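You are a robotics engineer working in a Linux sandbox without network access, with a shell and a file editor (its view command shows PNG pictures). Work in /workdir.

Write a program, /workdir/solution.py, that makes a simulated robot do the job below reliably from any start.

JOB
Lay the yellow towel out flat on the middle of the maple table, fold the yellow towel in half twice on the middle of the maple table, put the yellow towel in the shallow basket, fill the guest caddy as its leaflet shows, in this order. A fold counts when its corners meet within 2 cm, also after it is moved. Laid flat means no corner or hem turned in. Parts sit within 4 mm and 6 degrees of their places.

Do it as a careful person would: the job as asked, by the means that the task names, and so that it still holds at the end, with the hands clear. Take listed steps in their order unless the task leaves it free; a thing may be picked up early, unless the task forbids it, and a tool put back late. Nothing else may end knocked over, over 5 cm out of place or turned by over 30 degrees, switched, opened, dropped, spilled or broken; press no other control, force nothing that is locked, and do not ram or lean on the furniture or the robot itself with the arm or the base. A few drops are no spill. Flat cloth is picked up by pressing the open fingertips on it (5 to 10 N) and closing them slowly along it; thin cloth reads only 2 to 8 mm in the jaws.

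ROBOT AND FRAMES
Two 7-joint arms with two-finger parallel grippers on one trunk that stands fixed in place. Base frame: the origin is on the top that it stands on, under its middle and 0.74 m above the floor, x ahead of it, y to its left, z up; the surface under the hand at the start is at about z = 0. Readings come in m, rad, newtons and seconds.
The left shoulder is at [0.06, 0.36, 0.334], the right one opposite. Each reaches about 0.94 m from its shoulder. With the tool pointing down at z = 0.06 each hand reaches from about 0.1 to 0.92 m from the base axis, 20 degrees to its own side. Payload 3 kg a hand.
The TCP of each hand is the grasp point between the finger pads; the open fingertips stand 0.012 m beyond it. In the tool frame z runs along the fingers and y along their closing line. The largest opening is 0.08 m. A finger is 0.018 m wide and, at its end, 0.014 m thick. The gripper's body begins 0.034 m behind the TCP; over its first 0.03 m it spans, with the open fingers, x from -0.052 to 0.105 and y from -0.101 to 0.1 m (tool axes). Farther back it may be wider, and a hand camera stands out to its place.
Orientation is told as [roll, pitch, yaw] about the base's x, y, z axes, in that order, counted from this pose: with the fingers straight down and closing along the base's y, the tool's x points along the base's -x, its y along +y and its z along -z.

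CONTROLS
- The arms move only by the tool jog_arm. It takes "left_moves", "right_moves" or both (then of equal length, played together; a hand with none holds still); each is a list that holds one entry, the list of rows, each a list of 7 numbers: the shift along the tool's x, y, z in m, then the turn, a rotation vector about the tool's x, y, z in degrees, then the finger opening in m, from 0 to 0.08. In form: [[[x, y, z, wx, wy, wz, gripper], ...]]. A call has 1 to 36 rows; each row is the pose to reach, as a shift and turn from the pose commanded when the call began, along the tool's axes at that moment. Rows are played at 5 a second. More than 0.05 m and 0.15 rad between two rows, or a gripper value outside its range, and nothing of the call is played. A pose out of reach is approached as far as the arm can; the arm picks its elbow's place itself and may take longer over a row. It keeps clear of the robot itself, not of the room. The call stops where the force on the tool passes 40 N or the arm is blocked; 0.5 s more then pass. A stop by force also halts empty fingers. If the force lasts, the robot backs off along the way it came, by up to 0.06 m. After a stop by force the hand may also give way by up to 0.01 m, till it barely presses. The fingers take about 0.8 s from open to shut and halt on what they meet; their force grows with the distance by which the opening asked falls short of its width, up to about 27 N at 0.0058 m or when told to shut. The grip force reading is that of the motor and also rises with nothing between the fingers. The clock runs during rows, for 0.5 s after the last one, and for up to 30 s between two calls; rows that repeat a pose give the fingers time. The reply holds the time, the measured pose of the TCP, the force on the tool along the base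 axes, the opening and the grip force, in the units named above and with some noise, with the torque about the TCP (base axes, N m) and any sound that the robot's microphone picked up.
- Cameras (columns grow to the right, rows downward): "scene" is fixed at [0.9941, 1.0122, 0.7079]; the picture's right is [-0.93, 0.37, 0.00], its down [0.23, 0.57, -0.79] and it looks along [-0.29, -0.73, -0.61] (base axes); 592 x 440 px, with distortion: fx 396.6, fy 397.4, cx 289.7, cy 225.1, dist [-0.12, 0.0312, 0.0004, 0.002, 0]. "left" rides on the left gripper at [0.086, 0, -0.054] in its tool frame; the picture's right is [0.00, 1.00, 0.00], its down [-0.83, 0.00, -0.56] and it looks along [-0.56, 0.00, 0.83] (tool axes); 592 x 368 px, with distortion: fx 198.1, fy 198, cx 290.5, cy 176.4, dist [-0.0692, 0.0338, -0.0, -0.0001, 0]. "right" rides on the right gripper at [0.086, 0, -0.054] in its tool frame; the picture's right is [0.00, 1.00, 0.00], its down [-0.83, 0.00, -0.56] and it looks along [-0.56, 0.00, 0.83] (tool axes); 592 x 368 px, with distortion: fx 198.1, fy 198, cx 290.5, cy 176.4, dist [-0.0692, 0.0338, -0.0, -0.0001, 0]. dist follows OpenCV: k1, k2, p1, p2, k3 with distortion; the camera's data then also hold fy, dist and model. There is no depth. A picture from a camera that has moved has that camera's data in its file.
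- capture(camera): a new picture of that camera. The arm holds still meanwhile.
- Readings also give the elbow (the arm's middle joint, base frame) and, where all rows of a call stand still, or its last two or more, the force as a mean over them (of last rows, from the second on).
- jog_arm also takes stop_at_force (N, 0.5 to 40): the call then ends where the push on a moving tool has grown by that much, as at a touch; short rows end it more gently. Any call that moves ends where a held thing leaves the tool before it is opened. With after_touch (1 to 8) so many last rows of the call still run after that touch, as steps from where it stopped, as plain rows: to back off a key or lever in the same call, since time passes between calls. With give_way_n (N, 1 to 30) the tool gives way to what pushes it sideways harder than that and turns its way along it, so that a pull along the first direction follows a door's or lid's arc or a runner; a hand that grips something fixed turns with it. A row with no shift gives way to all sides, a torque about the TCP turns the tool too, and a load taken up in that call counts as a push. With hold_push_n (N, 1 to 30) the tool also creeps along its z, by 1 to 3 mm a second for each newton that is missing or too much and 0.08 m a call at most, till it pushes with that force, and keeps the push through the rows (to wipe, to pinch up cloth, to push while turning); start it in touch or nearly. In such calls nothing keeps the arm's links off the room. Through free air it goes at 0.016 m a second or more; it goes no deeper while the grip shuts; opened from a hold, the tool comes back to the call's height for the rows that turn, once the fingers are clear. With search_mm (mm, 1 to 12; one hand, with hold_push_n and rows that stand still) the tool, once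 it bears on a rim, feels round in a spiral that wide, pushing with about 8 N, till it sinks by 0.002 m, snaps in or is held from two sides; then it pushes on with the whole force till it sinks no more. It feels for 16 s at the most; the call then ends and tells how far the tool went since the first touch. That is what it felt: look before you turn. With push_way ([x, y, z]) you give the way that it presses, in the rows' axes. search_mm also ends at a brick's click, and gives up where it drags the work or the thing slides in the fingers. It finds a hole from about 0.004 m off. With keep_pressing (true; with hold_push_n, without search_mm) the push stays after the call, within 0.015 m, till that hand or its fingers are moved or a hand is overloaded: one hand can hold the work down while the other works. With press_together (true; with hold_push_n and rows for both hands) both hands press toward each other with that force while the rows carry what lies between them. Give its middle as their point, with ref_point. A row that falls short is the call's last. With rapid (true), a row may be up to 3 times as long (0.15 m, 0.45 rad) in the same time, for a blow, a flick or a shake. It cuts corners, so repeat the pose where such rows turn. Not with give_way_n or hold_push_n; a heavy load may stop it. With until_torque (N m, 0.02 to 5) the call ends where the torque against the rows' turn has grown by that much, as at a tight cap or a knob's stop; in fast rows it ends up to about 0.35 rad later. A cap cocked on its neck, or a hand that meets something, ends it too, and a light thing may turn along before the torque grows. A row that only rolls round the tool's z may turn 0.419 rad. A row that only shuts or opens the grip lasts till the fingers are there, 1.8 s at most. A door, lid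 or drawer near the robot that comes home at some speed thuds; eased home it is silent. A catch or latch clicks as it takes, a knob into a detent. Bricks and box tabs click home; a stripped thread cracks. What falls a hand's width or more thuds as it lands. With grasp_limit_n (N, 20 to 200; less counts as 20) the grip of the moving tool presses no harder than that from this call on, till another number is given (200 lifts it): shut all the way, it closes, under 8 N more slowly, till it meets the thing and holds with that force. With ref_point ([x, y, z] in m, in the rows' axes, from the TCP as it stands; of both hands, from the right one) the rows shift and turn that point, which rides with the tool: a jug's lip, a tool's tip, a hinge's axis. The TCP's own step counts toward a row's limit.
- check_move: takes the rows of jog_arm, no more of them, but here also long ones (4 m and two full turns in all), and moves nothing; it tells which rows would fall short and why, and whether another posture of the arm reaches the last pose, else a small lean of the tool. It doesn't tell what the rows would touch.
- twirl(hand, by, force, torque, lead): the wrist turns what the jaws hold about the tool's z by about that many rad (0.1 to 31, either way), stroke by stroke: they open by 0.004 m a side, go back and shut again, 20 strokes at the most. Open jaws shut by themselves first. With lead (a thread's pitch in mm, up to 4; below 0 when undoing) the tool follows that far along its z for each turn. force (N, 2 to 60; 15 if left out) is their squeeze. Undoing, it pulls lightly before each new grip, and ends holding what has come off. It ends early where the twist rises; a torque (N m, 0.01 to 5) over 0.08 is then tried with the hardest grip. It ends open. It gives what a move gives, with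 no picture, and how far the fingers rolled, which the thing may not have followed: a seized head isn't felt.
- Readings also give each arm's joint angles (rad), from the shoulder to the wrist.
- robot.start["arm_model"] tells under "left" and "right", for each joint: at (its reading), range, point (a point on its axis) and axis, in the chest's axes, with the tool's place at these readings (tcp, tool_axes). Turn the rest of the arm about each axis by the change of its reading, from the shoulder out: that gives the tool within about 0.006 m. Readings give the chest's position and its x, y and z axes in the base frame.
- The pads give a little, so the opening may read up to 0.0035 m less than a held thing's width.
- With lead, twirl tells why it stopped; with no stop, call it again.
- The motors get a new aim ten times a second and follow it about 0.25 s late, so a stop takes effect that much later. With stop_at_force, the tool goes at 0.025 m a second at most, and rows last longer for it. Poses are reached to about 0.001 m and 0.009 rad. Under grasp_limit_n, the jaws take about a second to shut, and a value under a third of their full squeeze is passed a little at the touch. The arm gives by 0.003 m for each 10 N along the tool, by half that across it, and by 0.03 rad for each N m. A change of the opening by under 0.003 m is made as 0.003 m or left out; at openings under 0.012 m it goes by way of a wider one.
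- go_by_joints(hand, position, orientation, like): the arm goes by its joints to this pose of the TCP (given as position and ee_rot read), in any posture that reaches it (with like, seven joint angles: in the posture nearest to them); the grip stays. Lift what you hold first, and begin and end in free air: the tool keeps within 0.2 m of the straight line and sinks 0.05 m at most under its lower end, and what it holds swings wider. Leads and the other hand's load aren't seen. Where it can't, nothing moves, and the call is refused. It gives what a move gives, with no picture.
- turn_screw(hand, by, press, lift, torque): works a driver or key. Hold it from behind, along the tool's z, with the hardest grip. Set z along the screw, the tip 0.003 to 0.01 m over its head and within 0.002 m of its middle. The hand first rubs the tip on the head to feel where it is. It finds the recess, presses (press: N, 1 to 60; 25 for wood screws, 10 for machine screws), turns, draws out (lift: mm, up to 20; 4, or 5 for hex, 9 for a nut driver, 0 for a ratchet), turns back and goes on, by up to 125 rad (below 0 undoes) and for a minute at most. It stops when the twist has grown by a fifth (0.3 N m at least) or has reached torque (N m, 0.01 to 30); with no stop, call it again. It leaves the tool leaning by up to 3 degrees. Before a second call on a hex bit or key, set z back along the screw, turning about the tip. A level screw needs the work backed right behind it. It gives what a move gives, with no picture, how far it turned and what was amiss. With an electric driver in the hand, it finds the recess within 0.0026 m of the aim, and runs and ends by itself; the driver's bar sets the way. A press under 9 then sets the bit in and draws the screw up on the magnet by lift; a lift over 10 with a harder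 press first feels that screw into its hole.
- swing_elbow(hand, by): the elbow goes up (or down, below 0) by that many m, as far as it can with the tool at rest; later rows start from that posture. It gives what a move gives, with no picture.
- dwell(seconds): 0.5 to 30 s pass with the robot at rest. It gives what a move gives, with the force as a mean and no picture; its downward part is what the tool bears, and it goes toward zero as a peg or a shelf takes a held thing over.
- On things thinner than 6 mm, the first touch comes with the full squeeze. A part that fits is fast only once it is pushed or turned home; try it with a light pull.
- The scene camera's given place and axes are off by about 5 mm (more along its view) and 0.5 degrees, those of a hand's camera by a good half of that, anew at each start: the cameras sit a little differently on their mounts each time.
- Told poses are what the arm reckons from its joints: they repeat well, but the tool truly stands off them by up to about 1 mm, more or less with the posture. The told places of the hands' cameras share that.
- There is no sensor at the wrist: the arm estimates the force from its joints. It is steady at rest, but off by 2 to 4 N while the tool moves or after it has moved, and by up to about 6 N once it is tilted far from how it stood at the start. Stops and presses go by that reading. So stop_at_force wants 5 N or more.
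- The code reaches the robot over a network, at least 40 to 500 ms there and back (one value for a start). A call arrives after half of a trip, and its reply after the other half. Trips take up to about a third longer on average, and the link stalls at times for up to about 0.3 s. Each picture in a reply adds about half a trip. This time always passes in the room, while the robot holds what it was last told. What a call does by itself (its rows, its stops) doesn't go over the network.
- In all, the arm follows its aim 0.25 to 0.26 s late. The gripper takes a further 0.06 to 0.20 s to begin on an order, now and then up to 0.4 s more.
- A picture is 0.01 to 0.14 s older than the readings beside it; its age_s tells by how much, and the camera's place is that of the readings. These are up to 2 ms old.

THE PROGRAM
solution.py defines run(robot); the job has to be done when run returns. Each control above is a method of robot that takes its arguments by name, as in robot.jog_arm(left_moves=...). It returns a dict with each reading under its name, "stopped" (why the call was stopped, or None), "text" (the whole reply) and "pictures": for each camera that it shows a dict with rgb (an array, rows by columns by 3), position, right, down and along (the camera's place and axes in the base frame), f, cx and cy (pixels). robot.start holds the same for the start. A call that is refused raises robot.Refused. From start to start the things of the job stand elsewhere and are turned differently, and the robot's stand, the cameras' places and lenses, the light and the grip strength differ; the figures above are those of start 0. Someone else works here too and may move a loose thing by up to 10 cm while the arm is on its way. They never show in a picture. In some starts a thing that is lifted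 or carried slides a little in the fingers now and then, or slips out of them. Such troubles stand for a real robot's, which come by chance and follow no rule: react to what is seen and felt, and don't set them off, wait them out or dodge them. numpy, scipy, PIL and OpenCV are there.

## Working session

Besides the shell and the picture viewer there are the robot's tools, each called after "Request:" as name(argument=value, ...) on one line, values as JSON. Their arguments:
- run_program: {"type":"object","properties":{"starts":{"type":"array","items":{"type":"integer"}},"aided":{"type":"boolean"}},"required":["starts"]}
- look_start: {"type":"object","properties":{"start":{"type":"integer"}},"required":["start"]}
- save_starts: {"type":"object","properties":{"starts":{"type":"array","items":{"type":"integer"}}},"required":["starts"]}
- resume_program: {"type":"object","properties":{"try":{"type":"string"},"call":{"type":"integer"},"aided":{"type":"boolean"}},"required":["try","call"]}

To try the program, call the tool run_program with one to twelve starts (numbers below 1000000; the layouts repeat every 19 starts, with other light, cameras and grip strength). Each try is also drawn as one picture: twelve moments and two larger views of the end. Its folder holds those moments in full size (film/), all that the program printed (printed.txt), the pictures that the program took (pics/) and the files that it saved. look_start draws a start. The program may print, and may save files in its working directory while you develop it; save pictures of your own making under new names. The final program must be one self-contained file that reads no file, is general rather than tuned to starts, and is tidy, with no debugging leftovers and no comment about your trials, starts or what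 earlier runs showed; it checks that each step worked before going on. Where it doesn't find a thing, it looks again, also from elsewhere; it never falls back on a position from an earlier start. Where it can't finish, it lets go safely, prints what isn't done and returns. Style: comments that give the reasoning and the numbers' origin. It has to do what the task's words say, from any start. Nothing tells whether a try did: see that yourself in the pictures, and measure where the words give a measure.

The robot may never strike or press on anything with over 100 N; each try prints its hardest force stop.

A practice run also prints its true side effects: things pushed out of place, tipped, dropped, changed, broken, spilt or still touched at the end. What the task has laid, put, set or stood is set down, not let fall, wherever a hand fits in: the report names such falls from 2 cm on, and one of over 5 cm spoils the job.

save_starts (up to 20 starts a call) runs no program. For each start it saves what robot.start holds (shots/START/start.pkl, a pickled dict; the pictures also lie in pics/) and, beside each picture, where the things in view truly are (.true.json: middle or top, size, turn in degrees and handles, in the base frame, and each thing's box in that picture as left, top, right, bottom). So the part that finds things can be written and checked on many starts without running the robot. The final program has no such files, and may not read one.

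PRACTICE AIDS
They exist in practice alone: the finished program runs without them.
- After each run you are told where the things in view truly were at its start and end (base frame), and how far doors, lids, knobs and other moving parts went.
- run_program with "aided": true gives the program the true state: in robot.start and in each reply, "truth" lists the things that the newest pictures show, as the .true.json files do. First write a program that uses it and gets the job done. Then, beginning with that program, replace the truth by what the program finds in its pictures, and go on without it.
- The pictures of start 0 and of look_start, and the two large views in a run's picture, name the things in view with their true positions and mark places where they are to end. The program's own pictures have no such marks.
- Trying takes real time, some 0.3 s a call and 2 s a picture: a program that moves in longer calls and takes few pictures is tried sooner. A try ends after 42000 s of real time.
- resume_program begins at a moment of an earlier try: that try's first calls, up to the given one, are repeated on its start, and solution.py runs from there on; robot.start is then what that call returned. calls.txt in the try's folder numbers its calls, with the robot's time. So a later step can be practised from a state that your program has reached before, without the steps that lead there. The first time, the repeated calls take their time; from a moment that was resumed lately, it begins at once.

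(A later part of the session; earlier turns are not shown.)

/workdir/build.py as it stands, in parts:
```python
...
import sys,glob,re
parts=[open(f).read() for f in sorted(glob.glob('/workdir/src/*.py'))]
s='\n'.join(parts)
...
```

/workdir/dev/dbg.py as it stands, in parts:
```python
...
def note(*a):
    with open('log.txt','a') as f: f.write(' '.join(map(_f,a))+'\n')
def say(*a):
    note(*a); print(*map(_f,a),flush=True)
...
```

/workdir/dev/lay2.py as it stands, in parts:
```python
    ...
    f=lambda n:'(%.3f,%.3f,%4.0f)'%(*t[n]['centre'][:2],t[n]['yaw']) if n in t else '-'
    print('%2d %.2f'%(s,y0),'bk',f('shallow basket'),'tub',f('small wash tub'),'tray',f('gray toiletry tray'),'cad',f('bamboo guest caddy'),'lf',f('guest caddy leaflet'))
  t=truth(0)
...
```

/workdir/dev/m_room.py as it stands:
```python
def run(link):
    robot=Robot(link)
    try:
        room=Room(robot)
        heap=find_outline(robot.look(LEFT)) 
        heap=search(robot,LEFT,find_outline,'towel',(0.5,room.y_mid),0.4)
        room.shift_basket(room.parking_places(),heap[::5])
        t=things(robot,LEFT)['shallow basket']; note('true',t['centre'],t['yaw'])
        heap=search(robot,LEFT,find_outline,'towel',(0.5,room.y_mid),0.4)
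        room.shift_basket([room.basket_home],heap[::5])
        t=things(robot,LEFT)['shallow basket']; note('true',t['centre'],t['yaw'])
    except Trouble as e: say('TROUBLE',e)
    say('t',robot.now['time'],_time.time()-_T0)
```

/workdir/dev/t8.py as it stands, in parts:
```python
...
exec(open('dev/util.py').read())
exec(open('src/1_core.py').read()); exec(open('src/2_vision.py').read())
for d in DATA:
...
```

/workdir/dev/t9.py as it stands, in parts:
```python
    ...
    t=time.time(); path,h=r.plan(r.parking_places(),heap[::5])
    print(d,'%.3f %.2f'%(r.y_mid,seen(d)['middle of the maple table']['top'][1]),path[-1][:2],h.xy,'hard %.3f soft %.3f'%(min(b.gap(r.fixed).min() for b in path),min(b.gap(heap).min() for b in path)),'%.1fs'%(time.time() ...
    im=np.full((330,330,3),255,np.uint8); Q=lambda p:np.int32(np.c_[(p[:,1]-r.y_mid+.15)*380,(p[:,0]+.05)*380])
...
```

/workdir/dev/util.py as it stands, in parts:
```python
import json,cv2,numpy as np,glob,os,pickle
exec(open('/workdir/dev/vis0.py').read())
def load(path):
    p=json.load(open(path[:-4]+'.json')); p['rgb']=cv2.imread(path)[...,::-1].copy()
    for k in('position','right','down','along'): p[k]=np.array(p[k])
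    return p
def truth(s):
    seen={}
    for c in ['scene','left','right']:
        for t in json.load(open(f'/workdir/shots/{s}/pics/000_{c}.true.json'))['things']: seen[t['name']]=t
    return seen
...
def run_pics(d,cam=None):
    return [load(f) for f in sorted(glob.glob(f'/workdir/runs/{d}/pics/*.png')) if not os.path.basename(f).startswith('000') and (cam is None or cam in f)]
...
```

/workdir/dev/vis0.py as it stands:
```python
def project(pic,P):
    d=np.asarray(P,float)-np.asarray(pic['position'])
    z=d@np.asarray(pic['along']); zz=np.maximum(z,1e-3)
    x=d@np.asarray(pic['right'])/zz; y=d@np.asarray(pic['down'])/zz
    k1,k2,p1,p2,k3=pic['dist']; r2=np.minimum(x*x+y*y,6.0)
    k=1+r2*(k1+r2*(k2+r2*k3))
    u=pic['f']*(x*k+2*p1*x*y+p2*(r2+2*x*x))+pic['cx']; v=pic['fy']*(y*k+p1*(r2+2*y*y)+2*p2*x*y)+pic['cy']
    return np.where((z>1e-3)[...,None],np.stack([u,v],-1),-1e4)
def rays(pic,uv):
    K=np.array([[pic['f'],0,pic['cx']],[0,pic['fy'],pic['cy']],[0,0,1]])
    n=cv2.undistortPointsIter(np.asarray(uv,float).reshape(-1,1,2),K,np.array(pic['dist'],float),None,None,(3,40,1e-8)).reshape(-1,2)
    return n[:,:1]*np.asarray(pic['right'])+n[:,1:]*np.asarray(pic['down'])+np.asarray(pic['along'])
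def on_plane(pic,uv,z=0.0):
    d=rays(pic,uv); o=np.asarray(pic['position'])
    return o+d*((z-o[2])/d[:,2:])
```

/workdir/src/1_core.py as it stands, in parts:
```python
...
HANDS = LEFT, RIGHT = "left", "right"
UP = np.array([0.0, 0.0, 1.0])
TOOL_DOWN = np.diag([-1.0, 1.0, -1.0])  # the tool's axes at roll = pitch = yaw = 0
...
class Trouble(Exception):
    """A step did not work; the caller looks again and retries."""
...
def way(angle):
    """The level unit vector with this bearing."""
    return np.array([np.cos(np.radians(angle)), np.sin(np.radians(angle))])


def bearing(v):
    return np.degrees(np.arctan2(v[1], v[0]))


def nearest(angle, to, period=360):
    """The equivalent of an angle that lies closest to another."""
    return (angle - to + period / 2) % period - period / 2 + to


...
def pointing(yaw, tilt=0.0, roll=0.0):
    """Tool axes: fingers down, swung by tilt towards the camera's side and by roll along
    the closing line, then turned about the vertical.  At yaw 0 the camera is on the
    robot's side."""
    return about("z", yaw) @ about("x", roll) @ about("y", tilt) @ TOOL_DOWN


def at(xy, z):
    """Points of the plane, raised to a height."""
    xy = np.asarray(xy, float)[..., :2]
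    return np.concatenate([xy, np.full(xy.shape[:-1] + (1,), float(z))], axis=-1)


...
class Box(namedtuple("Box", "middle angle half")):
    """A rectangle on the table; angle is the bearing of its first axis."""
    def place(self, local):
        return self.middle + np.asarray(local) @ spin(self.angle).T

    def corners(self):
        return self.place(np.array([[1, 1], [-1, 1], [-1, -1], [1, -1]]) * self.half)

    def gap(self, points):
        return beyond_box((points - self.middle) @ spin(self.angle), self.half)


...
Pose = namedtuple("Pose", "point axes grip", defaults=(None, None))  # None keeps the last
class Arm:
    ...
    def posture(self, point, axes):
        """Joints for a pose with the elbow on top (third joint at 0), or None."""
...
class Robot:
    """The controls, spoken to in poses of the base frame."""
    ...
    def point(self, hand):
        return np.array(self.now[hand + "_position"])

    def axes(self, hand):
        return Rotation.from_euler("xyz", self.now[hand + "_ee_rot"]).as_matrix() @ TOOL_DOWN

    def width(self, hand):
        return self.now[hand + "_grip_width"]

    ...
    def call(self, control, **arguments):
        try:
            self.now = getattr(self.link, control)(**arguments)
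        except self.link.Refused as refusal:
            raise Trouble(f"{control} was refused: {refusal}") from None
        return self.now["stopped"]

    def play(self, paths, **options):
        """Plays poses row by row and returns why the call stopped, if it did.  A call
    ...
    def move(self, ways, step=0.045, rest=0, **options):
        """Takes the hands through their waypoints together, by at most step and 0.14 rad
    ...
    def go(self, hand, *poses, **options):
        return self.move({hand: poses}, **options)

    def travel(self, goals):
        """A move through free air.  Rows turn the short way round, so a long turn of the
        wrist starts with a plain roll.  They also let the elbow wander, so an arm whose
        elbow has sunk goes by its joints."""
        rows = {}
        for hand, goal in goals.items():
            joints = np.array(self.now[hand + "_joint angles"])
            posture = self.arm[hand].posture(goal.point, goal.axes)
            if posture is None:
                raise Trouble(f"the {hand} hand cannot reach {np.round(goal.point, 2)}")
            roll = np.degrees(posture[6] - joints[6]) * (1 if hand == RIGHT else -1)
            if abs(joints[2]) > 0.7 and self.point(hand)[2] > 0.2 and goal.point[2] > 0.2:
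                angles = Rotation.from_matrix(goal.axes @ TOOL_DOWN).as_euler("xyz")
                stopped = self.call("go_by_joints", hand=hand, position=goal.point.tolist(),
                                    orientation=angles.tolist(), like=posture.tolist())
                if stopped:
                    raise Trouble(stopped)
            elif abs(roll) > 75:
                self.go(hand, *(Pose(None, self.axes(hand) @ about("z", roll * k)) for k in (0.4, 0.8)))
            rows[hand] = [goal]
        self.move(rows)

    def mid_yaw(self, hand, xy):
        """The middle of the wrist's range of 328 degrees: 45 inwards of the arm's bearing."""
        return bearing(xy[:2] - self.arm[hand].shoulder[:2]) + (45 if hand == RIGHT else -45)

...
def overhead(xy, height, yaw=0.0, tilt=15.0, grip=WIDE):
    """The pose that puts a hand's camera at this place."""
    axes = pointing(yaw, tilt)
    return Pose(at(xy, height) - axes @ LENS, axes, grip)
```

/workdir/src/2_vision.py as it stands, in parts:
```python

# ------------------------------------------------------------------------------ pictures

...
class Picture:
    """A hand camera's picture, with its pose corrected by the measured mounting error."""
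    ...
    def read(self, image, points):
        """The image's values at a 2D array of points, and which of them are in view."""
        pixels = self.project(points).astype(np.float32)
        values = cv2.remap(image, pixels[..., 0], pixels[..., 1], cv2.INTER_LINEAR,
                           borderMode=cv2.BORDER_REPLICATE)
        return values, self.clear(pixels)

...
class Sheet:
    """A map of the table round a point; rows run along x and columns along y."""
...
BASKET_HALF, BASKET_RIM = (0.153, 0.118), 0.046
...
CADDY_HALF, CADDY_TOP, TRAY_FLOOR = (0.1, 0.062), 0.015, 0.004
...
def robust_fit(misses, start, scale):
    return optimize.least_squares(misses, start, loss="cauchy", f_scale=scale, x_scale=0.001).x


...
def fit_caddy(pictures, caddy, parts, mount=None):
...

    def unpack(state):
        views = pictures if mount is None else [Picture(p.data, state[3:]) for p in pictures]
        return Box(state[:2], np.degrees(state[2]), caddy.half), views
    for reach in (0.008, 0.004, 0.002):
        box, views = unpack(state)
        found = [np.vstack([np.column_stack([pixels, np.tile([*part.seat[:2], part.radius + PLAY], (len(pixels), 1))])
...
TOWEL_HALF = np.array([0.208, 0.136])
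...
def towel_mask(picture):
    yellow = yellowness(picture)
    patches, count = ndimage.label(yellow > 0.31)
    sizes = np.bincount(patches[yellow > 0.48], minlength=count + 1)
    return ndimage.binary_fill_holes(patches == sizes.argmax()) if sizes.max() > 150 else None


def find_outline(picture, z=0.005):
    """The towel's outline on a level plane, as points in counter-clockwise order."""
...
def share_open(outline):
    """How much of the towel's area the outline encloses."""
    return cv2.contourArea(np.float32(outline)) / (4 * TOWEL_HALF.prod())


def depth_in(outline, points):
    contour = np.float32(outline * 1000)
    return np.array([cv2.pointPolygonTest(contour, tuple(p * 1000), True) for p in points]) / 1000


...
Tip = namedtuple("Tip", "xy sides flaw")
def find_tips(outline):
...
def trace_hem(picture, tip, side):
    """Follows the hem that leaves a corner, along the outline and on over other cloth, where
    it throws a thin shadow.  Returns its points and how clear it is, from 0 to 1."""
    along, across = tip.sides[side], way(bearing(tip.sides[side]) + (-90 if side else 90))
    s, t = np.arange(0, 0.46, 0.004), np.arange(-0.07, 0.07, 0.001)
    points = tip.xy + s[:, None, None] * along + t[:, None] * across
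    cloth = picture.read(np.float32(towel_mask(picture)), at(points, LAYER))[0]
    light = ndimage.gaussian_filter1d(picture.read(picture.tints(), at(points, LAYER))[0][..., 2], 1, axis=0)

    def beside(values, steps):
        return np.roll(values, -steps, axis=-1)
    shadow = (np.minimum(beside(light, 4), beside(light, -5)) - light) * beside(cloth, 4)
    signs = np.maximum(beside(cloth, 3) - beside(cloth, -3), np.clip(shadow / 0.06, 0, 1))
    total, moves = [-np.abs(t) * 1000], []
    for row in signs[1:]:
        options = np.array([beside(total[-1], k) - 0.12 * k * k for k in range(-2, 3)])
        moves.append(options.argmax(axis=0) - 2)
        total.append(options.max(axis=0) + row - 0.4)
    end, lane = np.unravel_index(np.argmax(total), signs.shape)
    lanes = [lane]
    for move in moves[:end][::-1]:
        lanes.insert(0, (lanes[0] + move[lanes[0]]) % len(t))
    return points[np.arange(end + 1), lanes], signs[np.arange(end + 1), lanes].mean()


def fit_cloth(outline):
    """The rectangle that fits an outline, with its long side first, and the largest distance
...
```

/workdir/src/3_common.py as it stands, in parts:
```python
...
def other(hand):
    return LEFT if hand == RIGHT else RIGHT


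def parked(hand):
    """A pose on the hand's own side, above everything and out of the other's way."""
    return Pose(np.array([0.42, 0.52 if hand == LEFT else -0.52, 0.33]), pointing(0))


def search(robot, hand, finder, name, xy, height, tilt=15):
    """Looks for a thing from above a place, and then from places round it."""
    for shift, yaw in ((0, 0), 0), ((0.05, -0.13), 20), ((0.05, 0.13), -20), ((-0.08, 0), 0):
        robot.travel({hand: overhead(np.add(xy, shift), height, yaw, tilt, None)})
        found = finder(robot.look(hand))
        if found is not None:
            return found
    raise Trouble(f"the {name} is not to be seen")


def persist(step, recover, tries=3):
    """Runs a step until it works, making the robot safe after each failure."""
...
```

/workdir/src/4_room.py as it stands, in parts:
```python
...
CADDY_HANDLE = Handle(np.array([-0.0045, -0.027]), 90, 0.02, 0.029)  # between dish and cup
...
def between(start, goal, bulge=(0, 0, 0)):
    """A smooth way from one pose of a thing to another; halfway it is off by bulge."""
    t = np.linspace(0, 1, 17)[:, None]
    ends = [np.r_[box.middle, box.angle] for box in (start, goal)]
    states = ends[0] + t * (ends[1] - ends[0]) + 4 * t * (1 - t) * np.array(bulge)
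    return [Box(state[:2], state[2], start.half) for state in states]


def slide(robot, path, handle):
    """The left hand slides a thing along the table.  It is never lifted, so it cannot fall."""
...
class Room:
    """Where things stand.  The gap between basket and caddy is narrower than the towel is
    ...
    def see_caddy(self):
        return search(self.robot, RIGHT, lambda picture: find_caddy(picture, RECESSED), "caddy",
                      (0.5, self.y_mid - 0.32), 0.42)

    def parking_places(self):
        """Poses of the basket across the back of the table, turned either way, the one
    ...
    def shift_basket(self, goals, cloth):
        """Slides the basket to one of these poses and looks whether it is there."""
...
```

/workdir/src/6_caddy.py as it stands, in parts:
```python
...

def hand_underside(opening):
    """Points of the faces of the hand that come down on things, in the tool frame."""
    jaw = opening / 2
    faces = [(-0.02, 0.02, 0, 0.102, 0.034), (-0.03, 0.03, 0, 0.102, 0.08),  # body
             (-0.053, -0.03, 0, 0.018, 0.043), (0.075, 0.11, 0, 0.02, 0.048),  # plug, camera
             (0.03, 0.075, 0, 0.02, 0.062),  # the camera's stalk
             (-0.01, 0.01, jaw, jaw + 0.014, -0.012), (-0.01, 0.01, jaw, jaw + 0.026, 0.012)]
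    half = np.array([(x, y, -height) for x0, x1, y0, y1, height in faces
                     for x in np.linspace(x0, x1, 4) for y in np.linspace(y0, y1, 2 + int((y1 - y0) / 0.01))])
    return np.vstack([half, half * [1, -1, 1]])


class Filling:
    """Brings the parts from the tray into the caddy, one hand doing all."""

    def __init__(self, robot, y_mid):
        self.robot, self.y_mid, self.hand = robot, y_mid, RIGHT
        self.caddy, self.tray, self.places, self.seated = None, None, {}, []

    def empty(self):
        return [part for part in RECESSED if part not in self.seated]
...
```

```bash
cd /workdir; python3 - <<'E'
s=open('src/2_vision.py').read()
s=s.replace("s, t = np.arange(0, 0.46, 0.004), np.arange(-0.07, 0.07, 0.001)","s, t = np.arange(0, 0.44, 0.004), np.arange(-0.15, 0.15, 0.001)")
s=s.replace("""        options = np.array([beside(total[-1], k) - 0.12 * k * k for k in range(-2, 3)])""","""        options = np.array([beside(total[-1], k) - 0.1 * k * k for k in range(-2, 3)])""")
s=s.replace("""    def unpack(state):
        return Box(state[:2], nearest(np.degrees(state[2]), 90, 180), state[3:])
    box = unpack(robust_fit(lambda state: unpack(state).gap(outline),
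                            np.r_[middle, np.radians(angle), np.divide(size, 2)], 0.003))
""","""    start = np.r_[middle, np.radians(angle), np.divide(size, 2)]

    def unpack(state):
        return Box(state[:2], nearest(np.degrees(state[2]), 90, 180), state[3:])
    box = unpack(robust_fit(lambda state: np.r_[unpack(state).gap(outline), 0.1 * (state - start)], start, 0.003))
""")
open('src/2_vision.py','w').write(s)

# hand_underside is shared now
s=open('src/6_caddy.py').read()
i=s.index('def hand_underside'); j=s.index('class Filling')
hu=s[i:j]; s=s[:i]+s[j:]; open('src/6_caddy.py','w').write(s)
s=open('src/3_common.py').read()
s=s.replace('def search(',hu+'def search(')
open('src/3_common.py','w').write(s)

s=open('src/4_room.py').read()
s+='''
    def shift_caddy(self, goal):
        def step():
            self.caddy = self.see_caddy()
            self.robot.travel({RIGHT: parked(RIGHT)})
            turned = goal._replace(angle=nearest(goal.angle, self.caddy.angle))
            slide(self.robot, between(self.caddy, turned)[::4], CADDY_HANDLE)
            self.robot.travel({LEFT: parked(LEFT)})
            self.caddy = self.see_caddy()
            note('caddy now', self.caddy[:2], goal[:2])  #DBG
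            if np.linalg.norm(self.caddy.corners() - goal.corners(), axis=1).max() > 0.02:
                raise Trouble("the caddy did not arrive")
        persist(step, lambda: None)

    def clear(self):
        """Makes room for the towel.  The right hand works no farther left than y = 0.16,
        so the caddy has to end well short of that."""
        heap = search(self.robot, LEFT, find_outline, "towel", (0.52, self.y_mid), 0.4)
        self.shift_basket(self.parking_places(), heap[::5])
        reach = self.caddy.corners()[:, 1].max()
        if reach > 0.085:
            self.shift_caddy(self.caddy._replace(middle=self.caddy.middle - [0, reach - 0.05]))

    def clearance(self, points):
        """How far these points stay from the table, the basket, the caddy, the tray and the
        bottles in its back row."""
        back = self.tray.middle - 0.039 * way(nearest(self.tray.angle + 90, 0, 180))
        things = ((self.basket, BASKET_RIM), (self.caddy, CADDY_TOP), (self.tray, 0.026),
                  (Box(back, self.tray.angle, np.array([0.095, 0.017])), 0.084))
        return min(np.maximum(box.gap(points[:, :2]), points[:, 2] - top).min() for box, top in things)
'''
open('src/4_room.py','w').write(s)
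E
cat > src/5_towel.py <<'E'

# ------------------------------------------------------------------------------ the towel

# A pinch: the jaws' opening, the TCP's height with the fingertips on the cloth, the push.
Pinch = namedtuple("Pinch", "opening z push")
CORNER, ONE_LAYER, TWO_LAYERS = Pinch(0.046, 0.018, 8), Pinch(0.05, 0.018, 8), Pinch(0.056, 0.023, 9)
SCOOP = Pinch(0.07, 0.028, 9)
PULL = {LEFT: -90, RIGHT: 90}  # the bearing of the cloth from each hand when both hold it


def pinch_spot(outline, tip, closing):
    """The place nearest to a tip at which both fingertips stand on the cloth."""
    spots = tip + Sheet(np.zeros(2), (0.06, 0.06), 0.003).xy.reshape(-1, 2)
    spots = spots[depth_in(outline, spots) > 0.002]
    jaw = way(closing) * CORNER.opening / 2
    lack = sum(np.maximum(need - depth_in(outline, spots + shift), 0) ** 2
               for shift, need in ((-jaw, 0.008), (0, 0.016), (jaw, 0.008)))
    return spots[np.argmin(np.linalg.norm(spots - tip, axis=1) + lack / 0.002)]


def back_to_back(middle, z, span, angle=90, roll=0, lean=10, grip=None):
    """Poses of both hands, the left at this bearing from the right.  They lean apart so that
    their bodies have room; roll swings the fingers towards the table's front edge."""
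    half = way(angle) * span / 2
    flip = 1 if angle <= 90 else -1
    return {RIGHT: Pose(at(middle - half, z), pointing(angle, -lean, -roll), grip),
            LEFT: Pose(at(middle + half, z), pointing(angle - 180, -lean, roll), grip)}


class Towel:
    """Spreads, folds and stows the towel."""

    def __init__(self, robot, room):
        self.robot, self.room = robot, room
        tray, caddy = (box.corners()[:, 1].max() for box in (room.tray, room.caddy))
        # Lying flat it keeps 2 cm from the front edge, and as far from tray and caddy as the
        # right arm's reach to its middle allows.
        self.middle = np.array([room.edge - 0.157, min(max(tray + 0.26, caddy + 0.245), 0.32)])
        self.y_wide = max(self.middle[1], caddy + 0.265)  # for its diagonal
        # The right hand's y in the folds; the basket's own place stays free.
        self.y_fold = min(max(tray + 0.12, caddy + 0.06), 0.155,
                          room.basket_home.corners()[:, 1].min() - 0.22)
        self.y_fold = max(self.y_fold, caddy + 0.04)
        note('towel plan', self.middle, self.y_wide, self.y_fold)  #DBG

    # ---- hands

    def together(self, steps, **options):
        return self.robot.move({hand: [step[hand] for step in steps] for hand in steps[0]}, **options)

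    def holds(self, hand):
        return self.robot.grip[hand] == 0 and self.robot.width(hand) > 0.002

    def aside(self):
        """The right hand's place while the left one works."""
        return Pose(np.array([0.52, self.middle[1] - 0.45, 0.3]), pointing(30), CORNER.opening)

    def pinch(self, poses, kind):
        """Presses the open fingertips on the cloth and closes them along it."""
        robot = self.robot
        for hand, pose in poses.items():
            robot.travel({hand: Pose(pose.point + UP * 0.1, pose.axes, kind.opening)})
        self.together([{hand: Pose(pose.point + UP * 0.02) for hand, pose in poses.items()}], step=0.03)
        self.together([poses], step=0.005, stop_at_force=12)
        opening, wait = kind.opening, 4
        for _ in range(4):  # cloth that slips under the fingers stops the call; they close on
            grips = [opening] * wait + list(np.linspace(opening, 0, 2 + int(opening / 0.007))[1:])
            if not robot.play({h: [Pose(robot.point(h), robot.axes(h), grip) for grip in grips] for h in poses},
                              hold_push_n=kind.push):
                break
            opening, wait = max(map(robot.width, poses)), 0
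        note(' pinched', *[np.r_[robot.point(h), robot.width(h)] * 1000 for h in poses])  #DBG
        if not all(map(self.holds, poses)):
            raise Trouble("a pinch came up empty")

    def lift(self, hands, by):
        self.together([{hand: Pose(self.robot.point(hand) + UP * by) for hand in hands}], step=0.03)

    def let_go(self, hands):
        self.together([{hand: Pose(None, None, CORNER.opening) for hand in hands}], rest=1)
        self.lift(hands, 0.09)

    def set_down(self):
        """After a mishap: what the hands still hold is brought down over the free space."""
        robot = self.robot
        empty = [hand for hand in HANDS if not self.holds(hand) or robot.point(hand)[2] < 0.05]
        if empty:
            self.together([{h: Pose(None, None, CORNER.opening) for h in empty}], rest=1)
            self.together([{h: Pose(at(robot.point(h), max(robot.point(h)[2], 0.25))) for h in empty}])
            robot.travel({h: parked(h) for h in empty})
        full = [hand for hand in HANDS if hand not in empty]
        if full:
            shift = self.middle - np.mean([robot.point(hand)[:2] for hand in full], axis=0)
            self.together([{h: robot.reach(h, at(robot.point(h)[:2] + shift + [x, 0], z), robot.yaw(h)) for h in full}
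                           for x, z in ((0.05, 0.3), (-0.03, 0.06))], step=0.03)
            self.let_go(full)

    def look(self, z=0.005, yaw=0):
        """A picture of the whole work space and the towel's outline in it."""
        def finder(picture):
            outline = find_outline(picture, z)
            return None if outline is None else (picture, outline)
        robot = self.robot
        robot.travel({RIGHT: self.aside(), LEFT: overhead(self.middle - 0.03 * way(yaw), 0.38, yaw, 15, None)})
        seen = finder(robot.look(LEFT)) or search(robot, LEFT, finder, "towel", self.middle - [0.1, 0], 0.5)
        report(robot, 'look', seen[1])  #DBG
        return seen

    # ---- spreading

    def corner_grip(self, hand, outline, tip, inward, both):
        """A pose for pinching a tip, and the hand's yaw once it pulls against the other.  The
        fingers close along that pull if they can, for a pleat across it holds best; they may
        lean about their closing line only, or one of them would miss the cloth."""
        robot, options = self.robot, []
        for skew in 0, 30, -30, 60, -60, 90:
            xy = pinch_spot(outline, tip, bearing(inward) + skew)
            centre, later = robot.mid_yaw(hand, xy), robot.mid_yaw(hand, self.middle - 0.18 * way(PULL[hand]))
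            for side, tilt in product((-90, 90), (0, -10, 10, -20, 20)):
                yaw = nearest(bearing(inward) + skew + side, centre)
                held = nearest(yaw + PULL[hand] - bearing(inward), later)
                pose = Pose(at(xy, CORNER.z), pointing(yaw, tilt))
                body = pose.point + hand_underside(CORNER.opening) @ pose.axes.T
                if (max(abs(yaw - centre), abs(held - later)) < 148 and (abs(held - yaw) < 150 or not both)
                        and robot.arm[hand].stretch(*pose[:2]) < 0.695 and self.room.clearance(body) > 0.004):
                    options.append((abs(skew) + abs(tilt) + 0.08 * abs(held), pose, held))
            if options:
                return min(options, key=lambda option: option[0])[1:]
        return None

    def hang(self, outline, tips):
        """The left hand takes the first of these tips that it can and lets the towel hang.
        Returns how long it hangs, seen from the side by the right hand."""
        robot = self.robot
        grips = (self.corner_grip(LEFT, outline, tip.xy, sum(tip.sides), False) for tip in tips)
        pose, yaw = next(filter(None, grips), (None, None))
        if pose is None:
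            raise Trouble("no tip of the towel is within reach")
        self.pinch({LEFT: pose}, CORNER)
        self.lift([LEFT], 0.15)
        top = at(self.middle - [0.02, 0.16], 0.57)
        robot.travel({LEFT: robot.reach(LEFT, top, yaw), RIGHT: overhead(top[:2] - [0, 0.33], 0.3, 90, -35, None)})
        robot.call("dwell", seconds=0.5)
        picture = robot.look(RIGHT)
        mask = towel_mask(picture)
        if mask is None or not self.holds(LEFT):
            raise Trouble("the towel does not hang from the hand")
        rays = picture.rays(np.argwhere(mask)[:, ::-1])
        heights = picture.eye[2] + rays[:, 2] * (top[1] - picture.eye[1]) / np.maximum(rays[:, 1], 0.1)
        return float(np.clip(top[2] - np.percentile(heights, 0.1), 0.28, 0.52)), yaw

    def trail(self, length, yaw):
        """Draws the hanging towel to the left, its lowest tip trailing on the table, and
        returns the outline with its tips, the trailing one first."""
        robot, (x, y) = self.robot, self.middle
        path = (x - 0.02, y - 0.16, length + 0.035), (x, y + 0.12, length - 0.1), (x, y + 0.24, max(length - 0.22, 0.08))
        views = Pose(None), overhead((x - 0.03, y - 0.25), 0.28, 30, 15, None), overhead((x - 0.03, y - 0.12), 0.28, 0, 15, None)
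        robot.move({LEFT: [robot.reach(LEFT, point, yaw) for point in path], RIGHT: views}, step=0.04)
        outline = find_outline(robot.look(RIGHT))
        if outline is None:
            raise Trouble("the trailing towel is not to be seen")
        return outline

    def trailing_tips(self, outline):
        end = outline[np.argmin(outline[:, 1])]
        tips = sorted(find_tips(outline), key=lambda tip: tip.xy[1] + 0.006 * tip.flaw)
        return [tip for tip in tips if tip.xy[1] < end[1] + 0.03] + [Tip(end, [way(45), way(135)], 9)]

    def abreast(self, yaws, y, span, path):
        """Poses of two hands that hold the towel by an edge along y, for each (x, z)."""
        return [{hand: self.robot.reach(hand, (x, y - way(PULL[hand])[1] * span / 2, z), yaws[hand])
                 for hand in HANDS} for x, z in path]

    def stretch(self, yaws, y, slack, most):
        """Holds the towel up and draws the hands apart until it is taut; returns the span."""
        self.together(self.abreast(yaws, y, slack, [(0.5, 0.32)]))
        self.together(self.abreast(yaws, y, most, [(0.5, 0.32)]), step=0.01, stop_at_force=5)
        span = np.linalg.norm(self.robot.point(LEFT) - self.robot.point(RIGHT))
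        note(' taut', slack, span, most, *map(self.robot.width, HANDS))  #DBG
        if not all(map(self.holds, HANDS)):
            raise Trouble("the towel slid out of the fingers")
        return span

    def lay_diagonal(self, outline):
        """Whatever point the towel hangs by, a corner is lowest; hanging by a corner, the
        opposite one is.  Stretched between these two and laid down, it shows the other two
        corners as two flaps."""
        robot, x = self.robot, self.room.edge
        tips = sorted(find_tips(outline), key=lambda tip: tip.flaw)
        for _ in range(5):
            length, yaw = self.hang(outline, tips)
            outline = self.trail(length, yaw)
            tips = self.trailing_tips(outline)
            report(robot, 'trailed L=%.3f' % length, outline)  #DBG
            grip = self.corner_grip(RIGHT, outline, tips[0].xy, sum(tips[0].sides), True)
            if length > 0.44 and grip:  # the diagonal is 0.497, less what the pinch takes
                break
            robot.move({LEFT: [robot.reach(LEFT, at(self.middle + [0, 0.2], 0.07), yaw)], RIGHT: [self.aside()]})
            self.let_go([LEFT])
            _, outline = self.look()
            tips = self.trailing_tips(outline)
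        else:
            raise Trouble("no corner of the towel was caught")
        self.pinch({RIGHT: grip[0]}, CORNER)
        self.lift([RIGHT], 0.12)
        yaws = {LEFT: yaw, RIGHT: grip[1]}
        span = self.stretch(yaws, self.y_wide, length - 0.09, length) - 0.025
        self.together(self.abreast(yaws, self.y_wide, span, [(x - 0.3, 0.26), (x - 0.2, 0.18), (x - 0.09, 0.08), (x - 0.05, 0.03)]),
                      step=0.035)
        self.let_go(HANDS)

    def long_hem(self, picture, outline):
        """Grips for the two ends of a long hem that nothing lies on, or None."""
        hems = []
        for tip, side in product(find_tips(outline), (0, 1)):
            if tip.flaw < 1.3:
                points, clear = trace_hem(picture, tip, side)
                length = np.linalg.norm(points[-1] - points[0])
                if length > 0.3 and clear > 0.85:
                    ends = min(t.flaw + 40 * np.linalg.norm(t.xy - points[-1]) for t in find_tips(outline))
                    hems.append((tip.flaw + min(ends, 3) + 20 * abs(length - 0.405) - 10 * clear + 2 * points[:, 0].mean(), points))
        for cost, points in sorted(hems, key=lambda hem: hem[0]):
            right, left = points[[0, -1]] if points[0, 1] < points[-1, 1] else points[[-1, 0]]
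            grips = {LEFT: self.corner_grip(LEFT, outline, left, right - left, True),
                     RIGHT: self.corner_grip(RIGHT, outline, right, left - right, True)}
            note(' hem', cost, right, left, bool(grips[LEFT]), bool(grips[RIGHT]))  #DBG
            if all(grips.values()):
                return grips
        return None

    def lay_by_hem(self, grips, nearly_flat):
        """Lifts the towel by a long hem, so that it falls open, and lays it down.  The hem
        that was not held comes out straight, so a first lay leaves that one on the near side
        for the last lay, which draws the towel in over the table's edge."""
        x, y = self.room.edge, self.middle[1]
        self.pinch({hand: grip[0] for hand, grip in grips.items()}, CORNER)
        span = np.linalg.norm(self.robot.point(LEFT) - self.robot.point(RIGHT))
        self.lift(HANDS, 0.1)
        yaws = {hand: grip[1] for hand, grip in grips.items()}
        span = self.stretch(yaws, y, min(span - 0.04, 0.32), 0.39) - 0.012
        if nearly_flat:
            self.together(self.abreast(yaws, y, span, [(x + 0.015, 0.31)]), rest=2)
            near = self.middle[0] - TOWEL_HALF[1] + 0.015
            path = [(x + 0.005, 0.22), (near + 0.04, 0.045), (near, 0.022)]
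        else:
            path = [(x - 0.32, 0.3), (x - 0.29, 0.26), (x - 0.06, 0.04), (x - 0.03, 0.025)]
        self.together(self.abreast(yaws, y, span, path), step=0.03)
        self.let_go(HANDS)

    def lies_flat(self, outline):
        box, flaw = fit_cloth(outline)
        return (share_open(outline) > 0.93 and flaw < 0.018 and (box.half > TOWEL_HALF - [0.011, 0.006]).all()
                and abs(box.angle - 90) < 10 and np.linalg.norm(box.middle - self.middle) < 0.035)

    def spread(self):
        """Looks and acts until the towel lies flat in its place."""
        before = 0.0  # how open it lay before the last lay by a hem
        for _ in range(24):
            try:
                picture, outline = self.look()
                if self.lies_flat(outline):
                    return
                share = share_open(outline)
                grips = (share > 0.8 or share > before + 0.08) and self.long_hem(picture, outline)
                if grips:
                    self.lay_by_hem(grips, share > 0.72)
                else:
                    self.lay_diagonal(outline)
                before = share if grips else 0.0
            except Trouble as trouble:
                print(f"Trouble: {trouble}.")
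                note(f"Trouble: {trouble}.")  #DBG
                self.set_down()
        raise Trouble("the towel would not lie flat")
E
python3 - <<'E'
s=open('/workdir/src/1_core.py').read()
s=s.replace('''    def width(self, hand):''','''    def yaw(self, hand):
        return nearest(bearing(self.axes(hand)[:, 1]) - 90, self.mid_yaw(hand, self.point(hand)))

    def width(self, hand):''')
open('/workdir/src/1_core.py','w').write(s)
E
cat >> dev/dbg.py <<'E'
def report(robot,tag,outline=None):
    t=None
    if 'truth' in robot.link.start: t=things(robot,'scene').get('yellow towel') or things(robot,LEFT).get('yellow towel')
    extra=''
    if outline is not None:
        b,fl=fit_cloth(outline); extra='a%.2f %.0fx%.0f@%.0f,%.0f,%.0f f%.0f'%(share_open(outline),*(b.half*2000),*(b.middle*1000),b.angle,fl*1000)
    note(tag,'t=%.0f/%.0f'%(robot.now['time'],_time.time()-_T0),extra,*( [str((np.array(t['own_corners'])*1000).round().astype(int).tolist()).replace(' ',''),t['lies_open']] if t else []))
E
cat > dev/m_spread.py <<'E'
def run(link):
    robot=Robot(link)
    try:
        room=Room(robot); room.clear()
        import pickle; pickle.dump({k:(tuple(v) if isinstance(v,Box) else v) for k,v in room.__dict__.items() if k!='robot'},open('room.pkl','wb'))
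        Towel(robot,room).spread()
    except Trouble as e: say('TROUBLE',e)
    say('t',robot.now['time'],_time.time()-_T0)
E
sed -i 's/for _ in range(24):$/for _ in range(6):/' src/5_towel.py
python3 build.py dev/m_spread.py
```

```text
1402 lines
```

```bash
cd /workdir; cat > dev/mock.py <<'E'
import sys,glob,time,pickle,os
exec(open('/workdir/dev/util.py').read())
for f in sorted(glob.glob('/workdir/src/*.py')): exec(open(f).read())
def report(*a): pass
class Mock:
    class Refused(Exception): pass
    def __init__(s,pics):
        s.start=pickle.load(open('/workdir/shots/0/start.pkl','rb')); s.start.pop('truth',None); s.now=dict(s.start); s.pics=pics; s.k=0; s.w=.005; s.R=None
    def jog_arm(s,**kw):
        now=dict(s.now); now['stopped']=None; now['text']=''
        for h in HANDS:
            if h+'_moves' not in kw: continue
            p=np.array(now[h+'_position']); R=Rotation.from_euler('xyz',now[h+'_ee_rot']).as_matrix()@TOOL_DOWN; lp,lR=p,R
            for r in kw[h+'_moves'][0]:
                q=p+R@r[:3]; Q=R@Rotation.from_rotvec(r[3:6],degrees=True).as_matrix()
                a=Rotation.from_matrix(lR.T@Q).as_rotvec()
                if np.linalg.norm(q-lp)>.05 or np.linalg.norm(a)>(.419 if np.linalg.norm(a[:2])<1e-4 and np.linalg.norm(q-lp)<1e-5 else .15): print('ROW TOO LONG')
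                lp,lR=q,Q
                st=s.R.arm[h].stretch(q,Q)
                if st>.70: print('stretch',h,q.round(3),round(st,3))
                j=s.R.arm[h].posture(q,Q)
                if j is None: print('no posture',h,q.round(3),Rotation.from_matrix(Q@TOOL_DOWN).as_euler('xyz',degrees=True).round())
                else:
                    if abs(j[6]-now[h+'_joint angles'][6])>1: print('WRIST JUMP',h,q.round(3))
                    now[h+'_joint angles']=j.tolist()
            now[h+'_position']=q.tolist(); now[h+'_ee_rot']=Rotation.from_matrix(Q@TOOL_DOWN).as_euler('xyz').tolist(); now[h+'_grip_width']=max(r[6],s.w)
            n=len(kw[h+'_moves'][0])
        now['time']+=n*.2+.8; s.now=now; return now
    def dwell(s,**k): return s.now
    def capture(s,camera):
        p=s.pics[min(s.k,len(s.pics)-1)]; s.k+=1; return {'pictures':{camera:p}}
def mock_room(robot,s):
    sys.path.insert(0,'/workdir/dev'); import lay2; t=lay2.truth(s)
    B=lambda n,half,d=0:Box(np.array(t[n]['centre'][:2]),t[n]['yaw']+d,np.array(half))
    r=Room.__new__(Room); r.robot=robot; r.y_mid=t['middle of the maple table']['top'][1]; r.edge=.74
    r.tray=B('gray toiletry tray',(.11,.075)); r.caddy=r.caddy_home=B('bamboo guest caddy',CADDY_HALF); r.basket_home=B('shallow basket',BASKET_HALF,-90)
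    r.basket=Box(np.array([.28,r.y_mid+.3]),90,np.array(BASKET_HALF))
    m=r.caddy.corners()[:,1].max()
    if m>.085: r.caddy=r.caddy._replace(middle=r.caddy.middle-[0,m-.05])
    return r
E
cat > dev/t12.py <<'E'
exec(open('/workdir/dev/mock.py').read())
a=run_pics('009_start11'); print([(i,p['position'].round(2).tolist()) for i,p in enumerate(a)][:8])
W=[p for p in run_pics('009_start18') if abs(p['position'][2]-.3)<.012][0]
F=[p for p in run_pics('013_start11') if .3<p['position'][2]<.38]
for s in (11,5,15):
    m=Mock([a[0],a[2],a[3],a[0],a[2],a[3],a[0],a[2],a[3],W,F[0],F[0]]); robot=m.R=Robot(m); T=Towel(robot,mock_room(robot,s))
    if s==11:
        try: T.spread()
        except Trouble as e: print(e)
    else:
        T.hang=lambda o,t:(.46,0); T.trail=lambda l,y:find_outline(Picture(a[3],np.zeros(6)))+[0,T.middle[1]-.265]
        robot.go(LEFT,Pose(None,None,0.)); T.lay_diagonal(T.trail(0,0))
        P=Picture(F[0],np.zeros(6)); P.eye=P.eye+[0.02,T.middle[1]-.265,0]
        for k in (0,1): T.lay_by_hem(T.long_hem(P,find_outline(P)),k)
    print(m.now['time'])
E
python3 dev/t12.py 2>&1 | cut -c1-220 | tail -50
```

```text
[(0, [0.53, 0.27, 0.27]), (1, [0.47, 0.45, 0.07]), (2, [0.56, -0.26, 0.24]), (3, [0.56, 0.13, 0.28]), (4, [0.58, 0.15, 0.07]), (5, [0.56, -0.26, 0.24]), (6, [0.56, 0.13, 0.28]), (7, [0.53, 0.33, 0.07])]
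towel plan [0.583     0.2891181] 0.28911809749616635 0.14911809749616634
 pinched [516.56378301 370.05916615  18.           5.        ]
stretch right [0.617 0.112 0.206] 0.7
stretch right [0.618 0.131 0.206] 0.711
stretch right [0.62  0.15  0.206] 0.721
no posture right [0.62  0.15  0.206] [ 0. 15.  6.]
stretch right [0.622 0.169 0.206] 0.731
no posture right [0.622 0.169 0.206] [ 0. 15.  0.]
stretch right [0.616 0.182 0.188] 0.714
 pinched [593.52382402 233.64303134  18.           5.        ]
 taut 0.3663929171090804 0.45639291710908036 0.4563929171090804 0.005 0.005
 pinched [516.56378301 370.05916615  18.           5.        ]
stretch right [0.617 0.112 0.206] 0.7
stretch right [0.618 0.131 0.206] 0.711
stretch right [0.62  0.15  0.206] 0.721
no posture right [0.62  0.15  0.206] [-0. 15.  6.]
stretch right [0.622 0.169 0.206] 0.731
no posture right [0.622 0.169 0.206] [-0. 15.  0.]
stretch right [0.616 0.182 0.188] 0.714
 pinched [593.52382402 233.64303134  18.           5.        ]
 taut 0.3663929171090804 0.45639291710908036 0.4563929171090804 0.005 0.005
 pinched [516.56378301 370.05916615  18.           5.        ]
stretch right [0.617 0.112 0.206] 0.7
stretch right [0.618 0.131 0.206] 0.711
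stretch right [0.62  0.15  0.206] 0.721
no posture right [0.62  0.15  0.206] [-0. 15.  6.]
stretch right [0.622 0.169 0.206] 0.731
no posture right [0.622 0.169 0.206] [-0. 15.  0.]
stretch right [0.616 0.182 0.188] 0.714
 pinched [593.52382402 233.64303134  18.           5.        ]
 taut 0.3663929171090804 0.45639291710908036 0.4563929171090804 0.005 0.005
 hem -6.04336319272176 [0.5420889  0.04553172] [0.67121407 0.42246499] True True
 pinched [668.21406822 392.46498827  18.           5.        ] [566.08889532  63.53171868  18.           5.        ]
 taut 0.30442219263980685 0.39 0.39 0.005 0.005
149.4
towel plan [0.583 0.32 ] 0.32 0.155
Traceback (most recent call last):
  File "/workdir/dev/t12.py", line 12, in <module>
    robot.go(LEFT,Pose(None,None,0.)); T.lay_diagonal(T.trail(0,0))
                                       ~~~~~~~~~~~~~~^^^^^^^^^^^^^^
  File "<string>", line 203, in lay_diagonal
Trouble: no corner of the towel was caught
```

```bash
cd /workdir; python3 - <<'E'
s=open('src/5_towel.py').read()
s=s.replace("top = at(self.middle - [0.02, 0.16], 0.57)","top = at(self.middle - [0.03, 0.2], 0.57)")
s=s.replace("""        path = (x - 0.02, y - 0.16, length + 0.035), (x, y + 0.12, length - 0.1), (x, y + 0.24, max(length - 0.22, 0.08))
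        views = Pose(None), overhead((x - 0.03, y - 0.25), 0.28, 30, 15, None), overhead((x - 0.03, y - 0.12), 0.28, 0, 15, None)
""","""        path = (x - 0.03, y - 0.2, length + 0.035), (x - 0.02, y + 0.08, length - 0.1), (x - 0.02, y + 0.2, max(length - 0.22, 0.08))
        views = Pose(None), robot.reach(RIGHT, (x - 0.01, y - 0.3, 0.25), 45), robot.reach(RIGHT, (x - 0.01, y - 0.13, 0.23), 30)
""")
s=s.replace("at(self.middle + [0, 0.2], 0.07)","at(self.middle + [-0.02, 0.18], 0.07)")
s=s.replace("    flip = 1 if angle <= 90 else -1\n","")
open('src/5_towel.py','w').write(s)
E
sed -i 's/T.middle\[1\]-.265\]$/T.middle[1]-.305]/' dev/t12.py; python3 dev/t12.py 2>&1 | cut -c1-220 | tail -24
```

```text
 hem -6.04336319272176 [0.5420889  0.04553172] [0.67121407 0.42246499] True True
 pinched [668.21406822 392.46498827  18.           5.        ] [566.08889532  63.53171868  18.           5.        ]
 taut 0.30442219263980685 0.39 0.39 0.005 0.005
149.8
towel plan [0.583 0.32 ] 0.32 0.155
 pinched [584.52382402 248.64303134  18.           5.        ]
 taut 0.37 0.4600000000000001 0.46 0.005 0.005
 hem -7.876813106049074 [0.7064283  0.11365978] [0.71384411 0.51769196] True True
 pinched [698.84411468 490.69196248  18.           5.        ] [691.42829986 140.6597785   18.           5.        ]
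 taut 0.31011073124128335 0.39 0.39 0.005 0.005
 hem -7.876813106049074 [0.7064283  0.11365978] [0.71384411 0.51769196] True True
 pinched [698.84411468 490.69196248  18.           5.        ] [691.42829986 140.6597785   18.           5.        ]
 taut 0.31011073124128335 0.39 0.39 0.005 0.005
66.4
towel plan [ 0.583      -0.09097687] -0.0709768741404706 -0.23262169765651752
 pinched [ 593.52382402 -162.3338428    18.            5.        ]
 taut 0.37 0.45999999999999996 0.46 0.005 0.005
 hem -7.87681310604903 [ 0.7064283 -0.2973171] [0.71384411 0.10671509] True True
 pinched [698.84411468  79.71508834  18.           5.        ] [ 691.42829986 -270.31709564   18.            5.        ]
 taut 0.3101107312412834 0.39 0.39 0.005 0.005
 hem -7.87681310604903 [ 0.7064283 -0.2973171] [0.71384411 0.10671509] True True
 pinched [698.84411468  79.71508834  18.           5.        ] [ 691.42829986 -270.31709564   18.            5.        ]
 taut 0.3101107312412834 0.39 0.39 0.005 0.005
63.60000000000001
```

```bash
cd /workdir; python3 build.py dev/m_spread.py
```

```text
1401 lines
```

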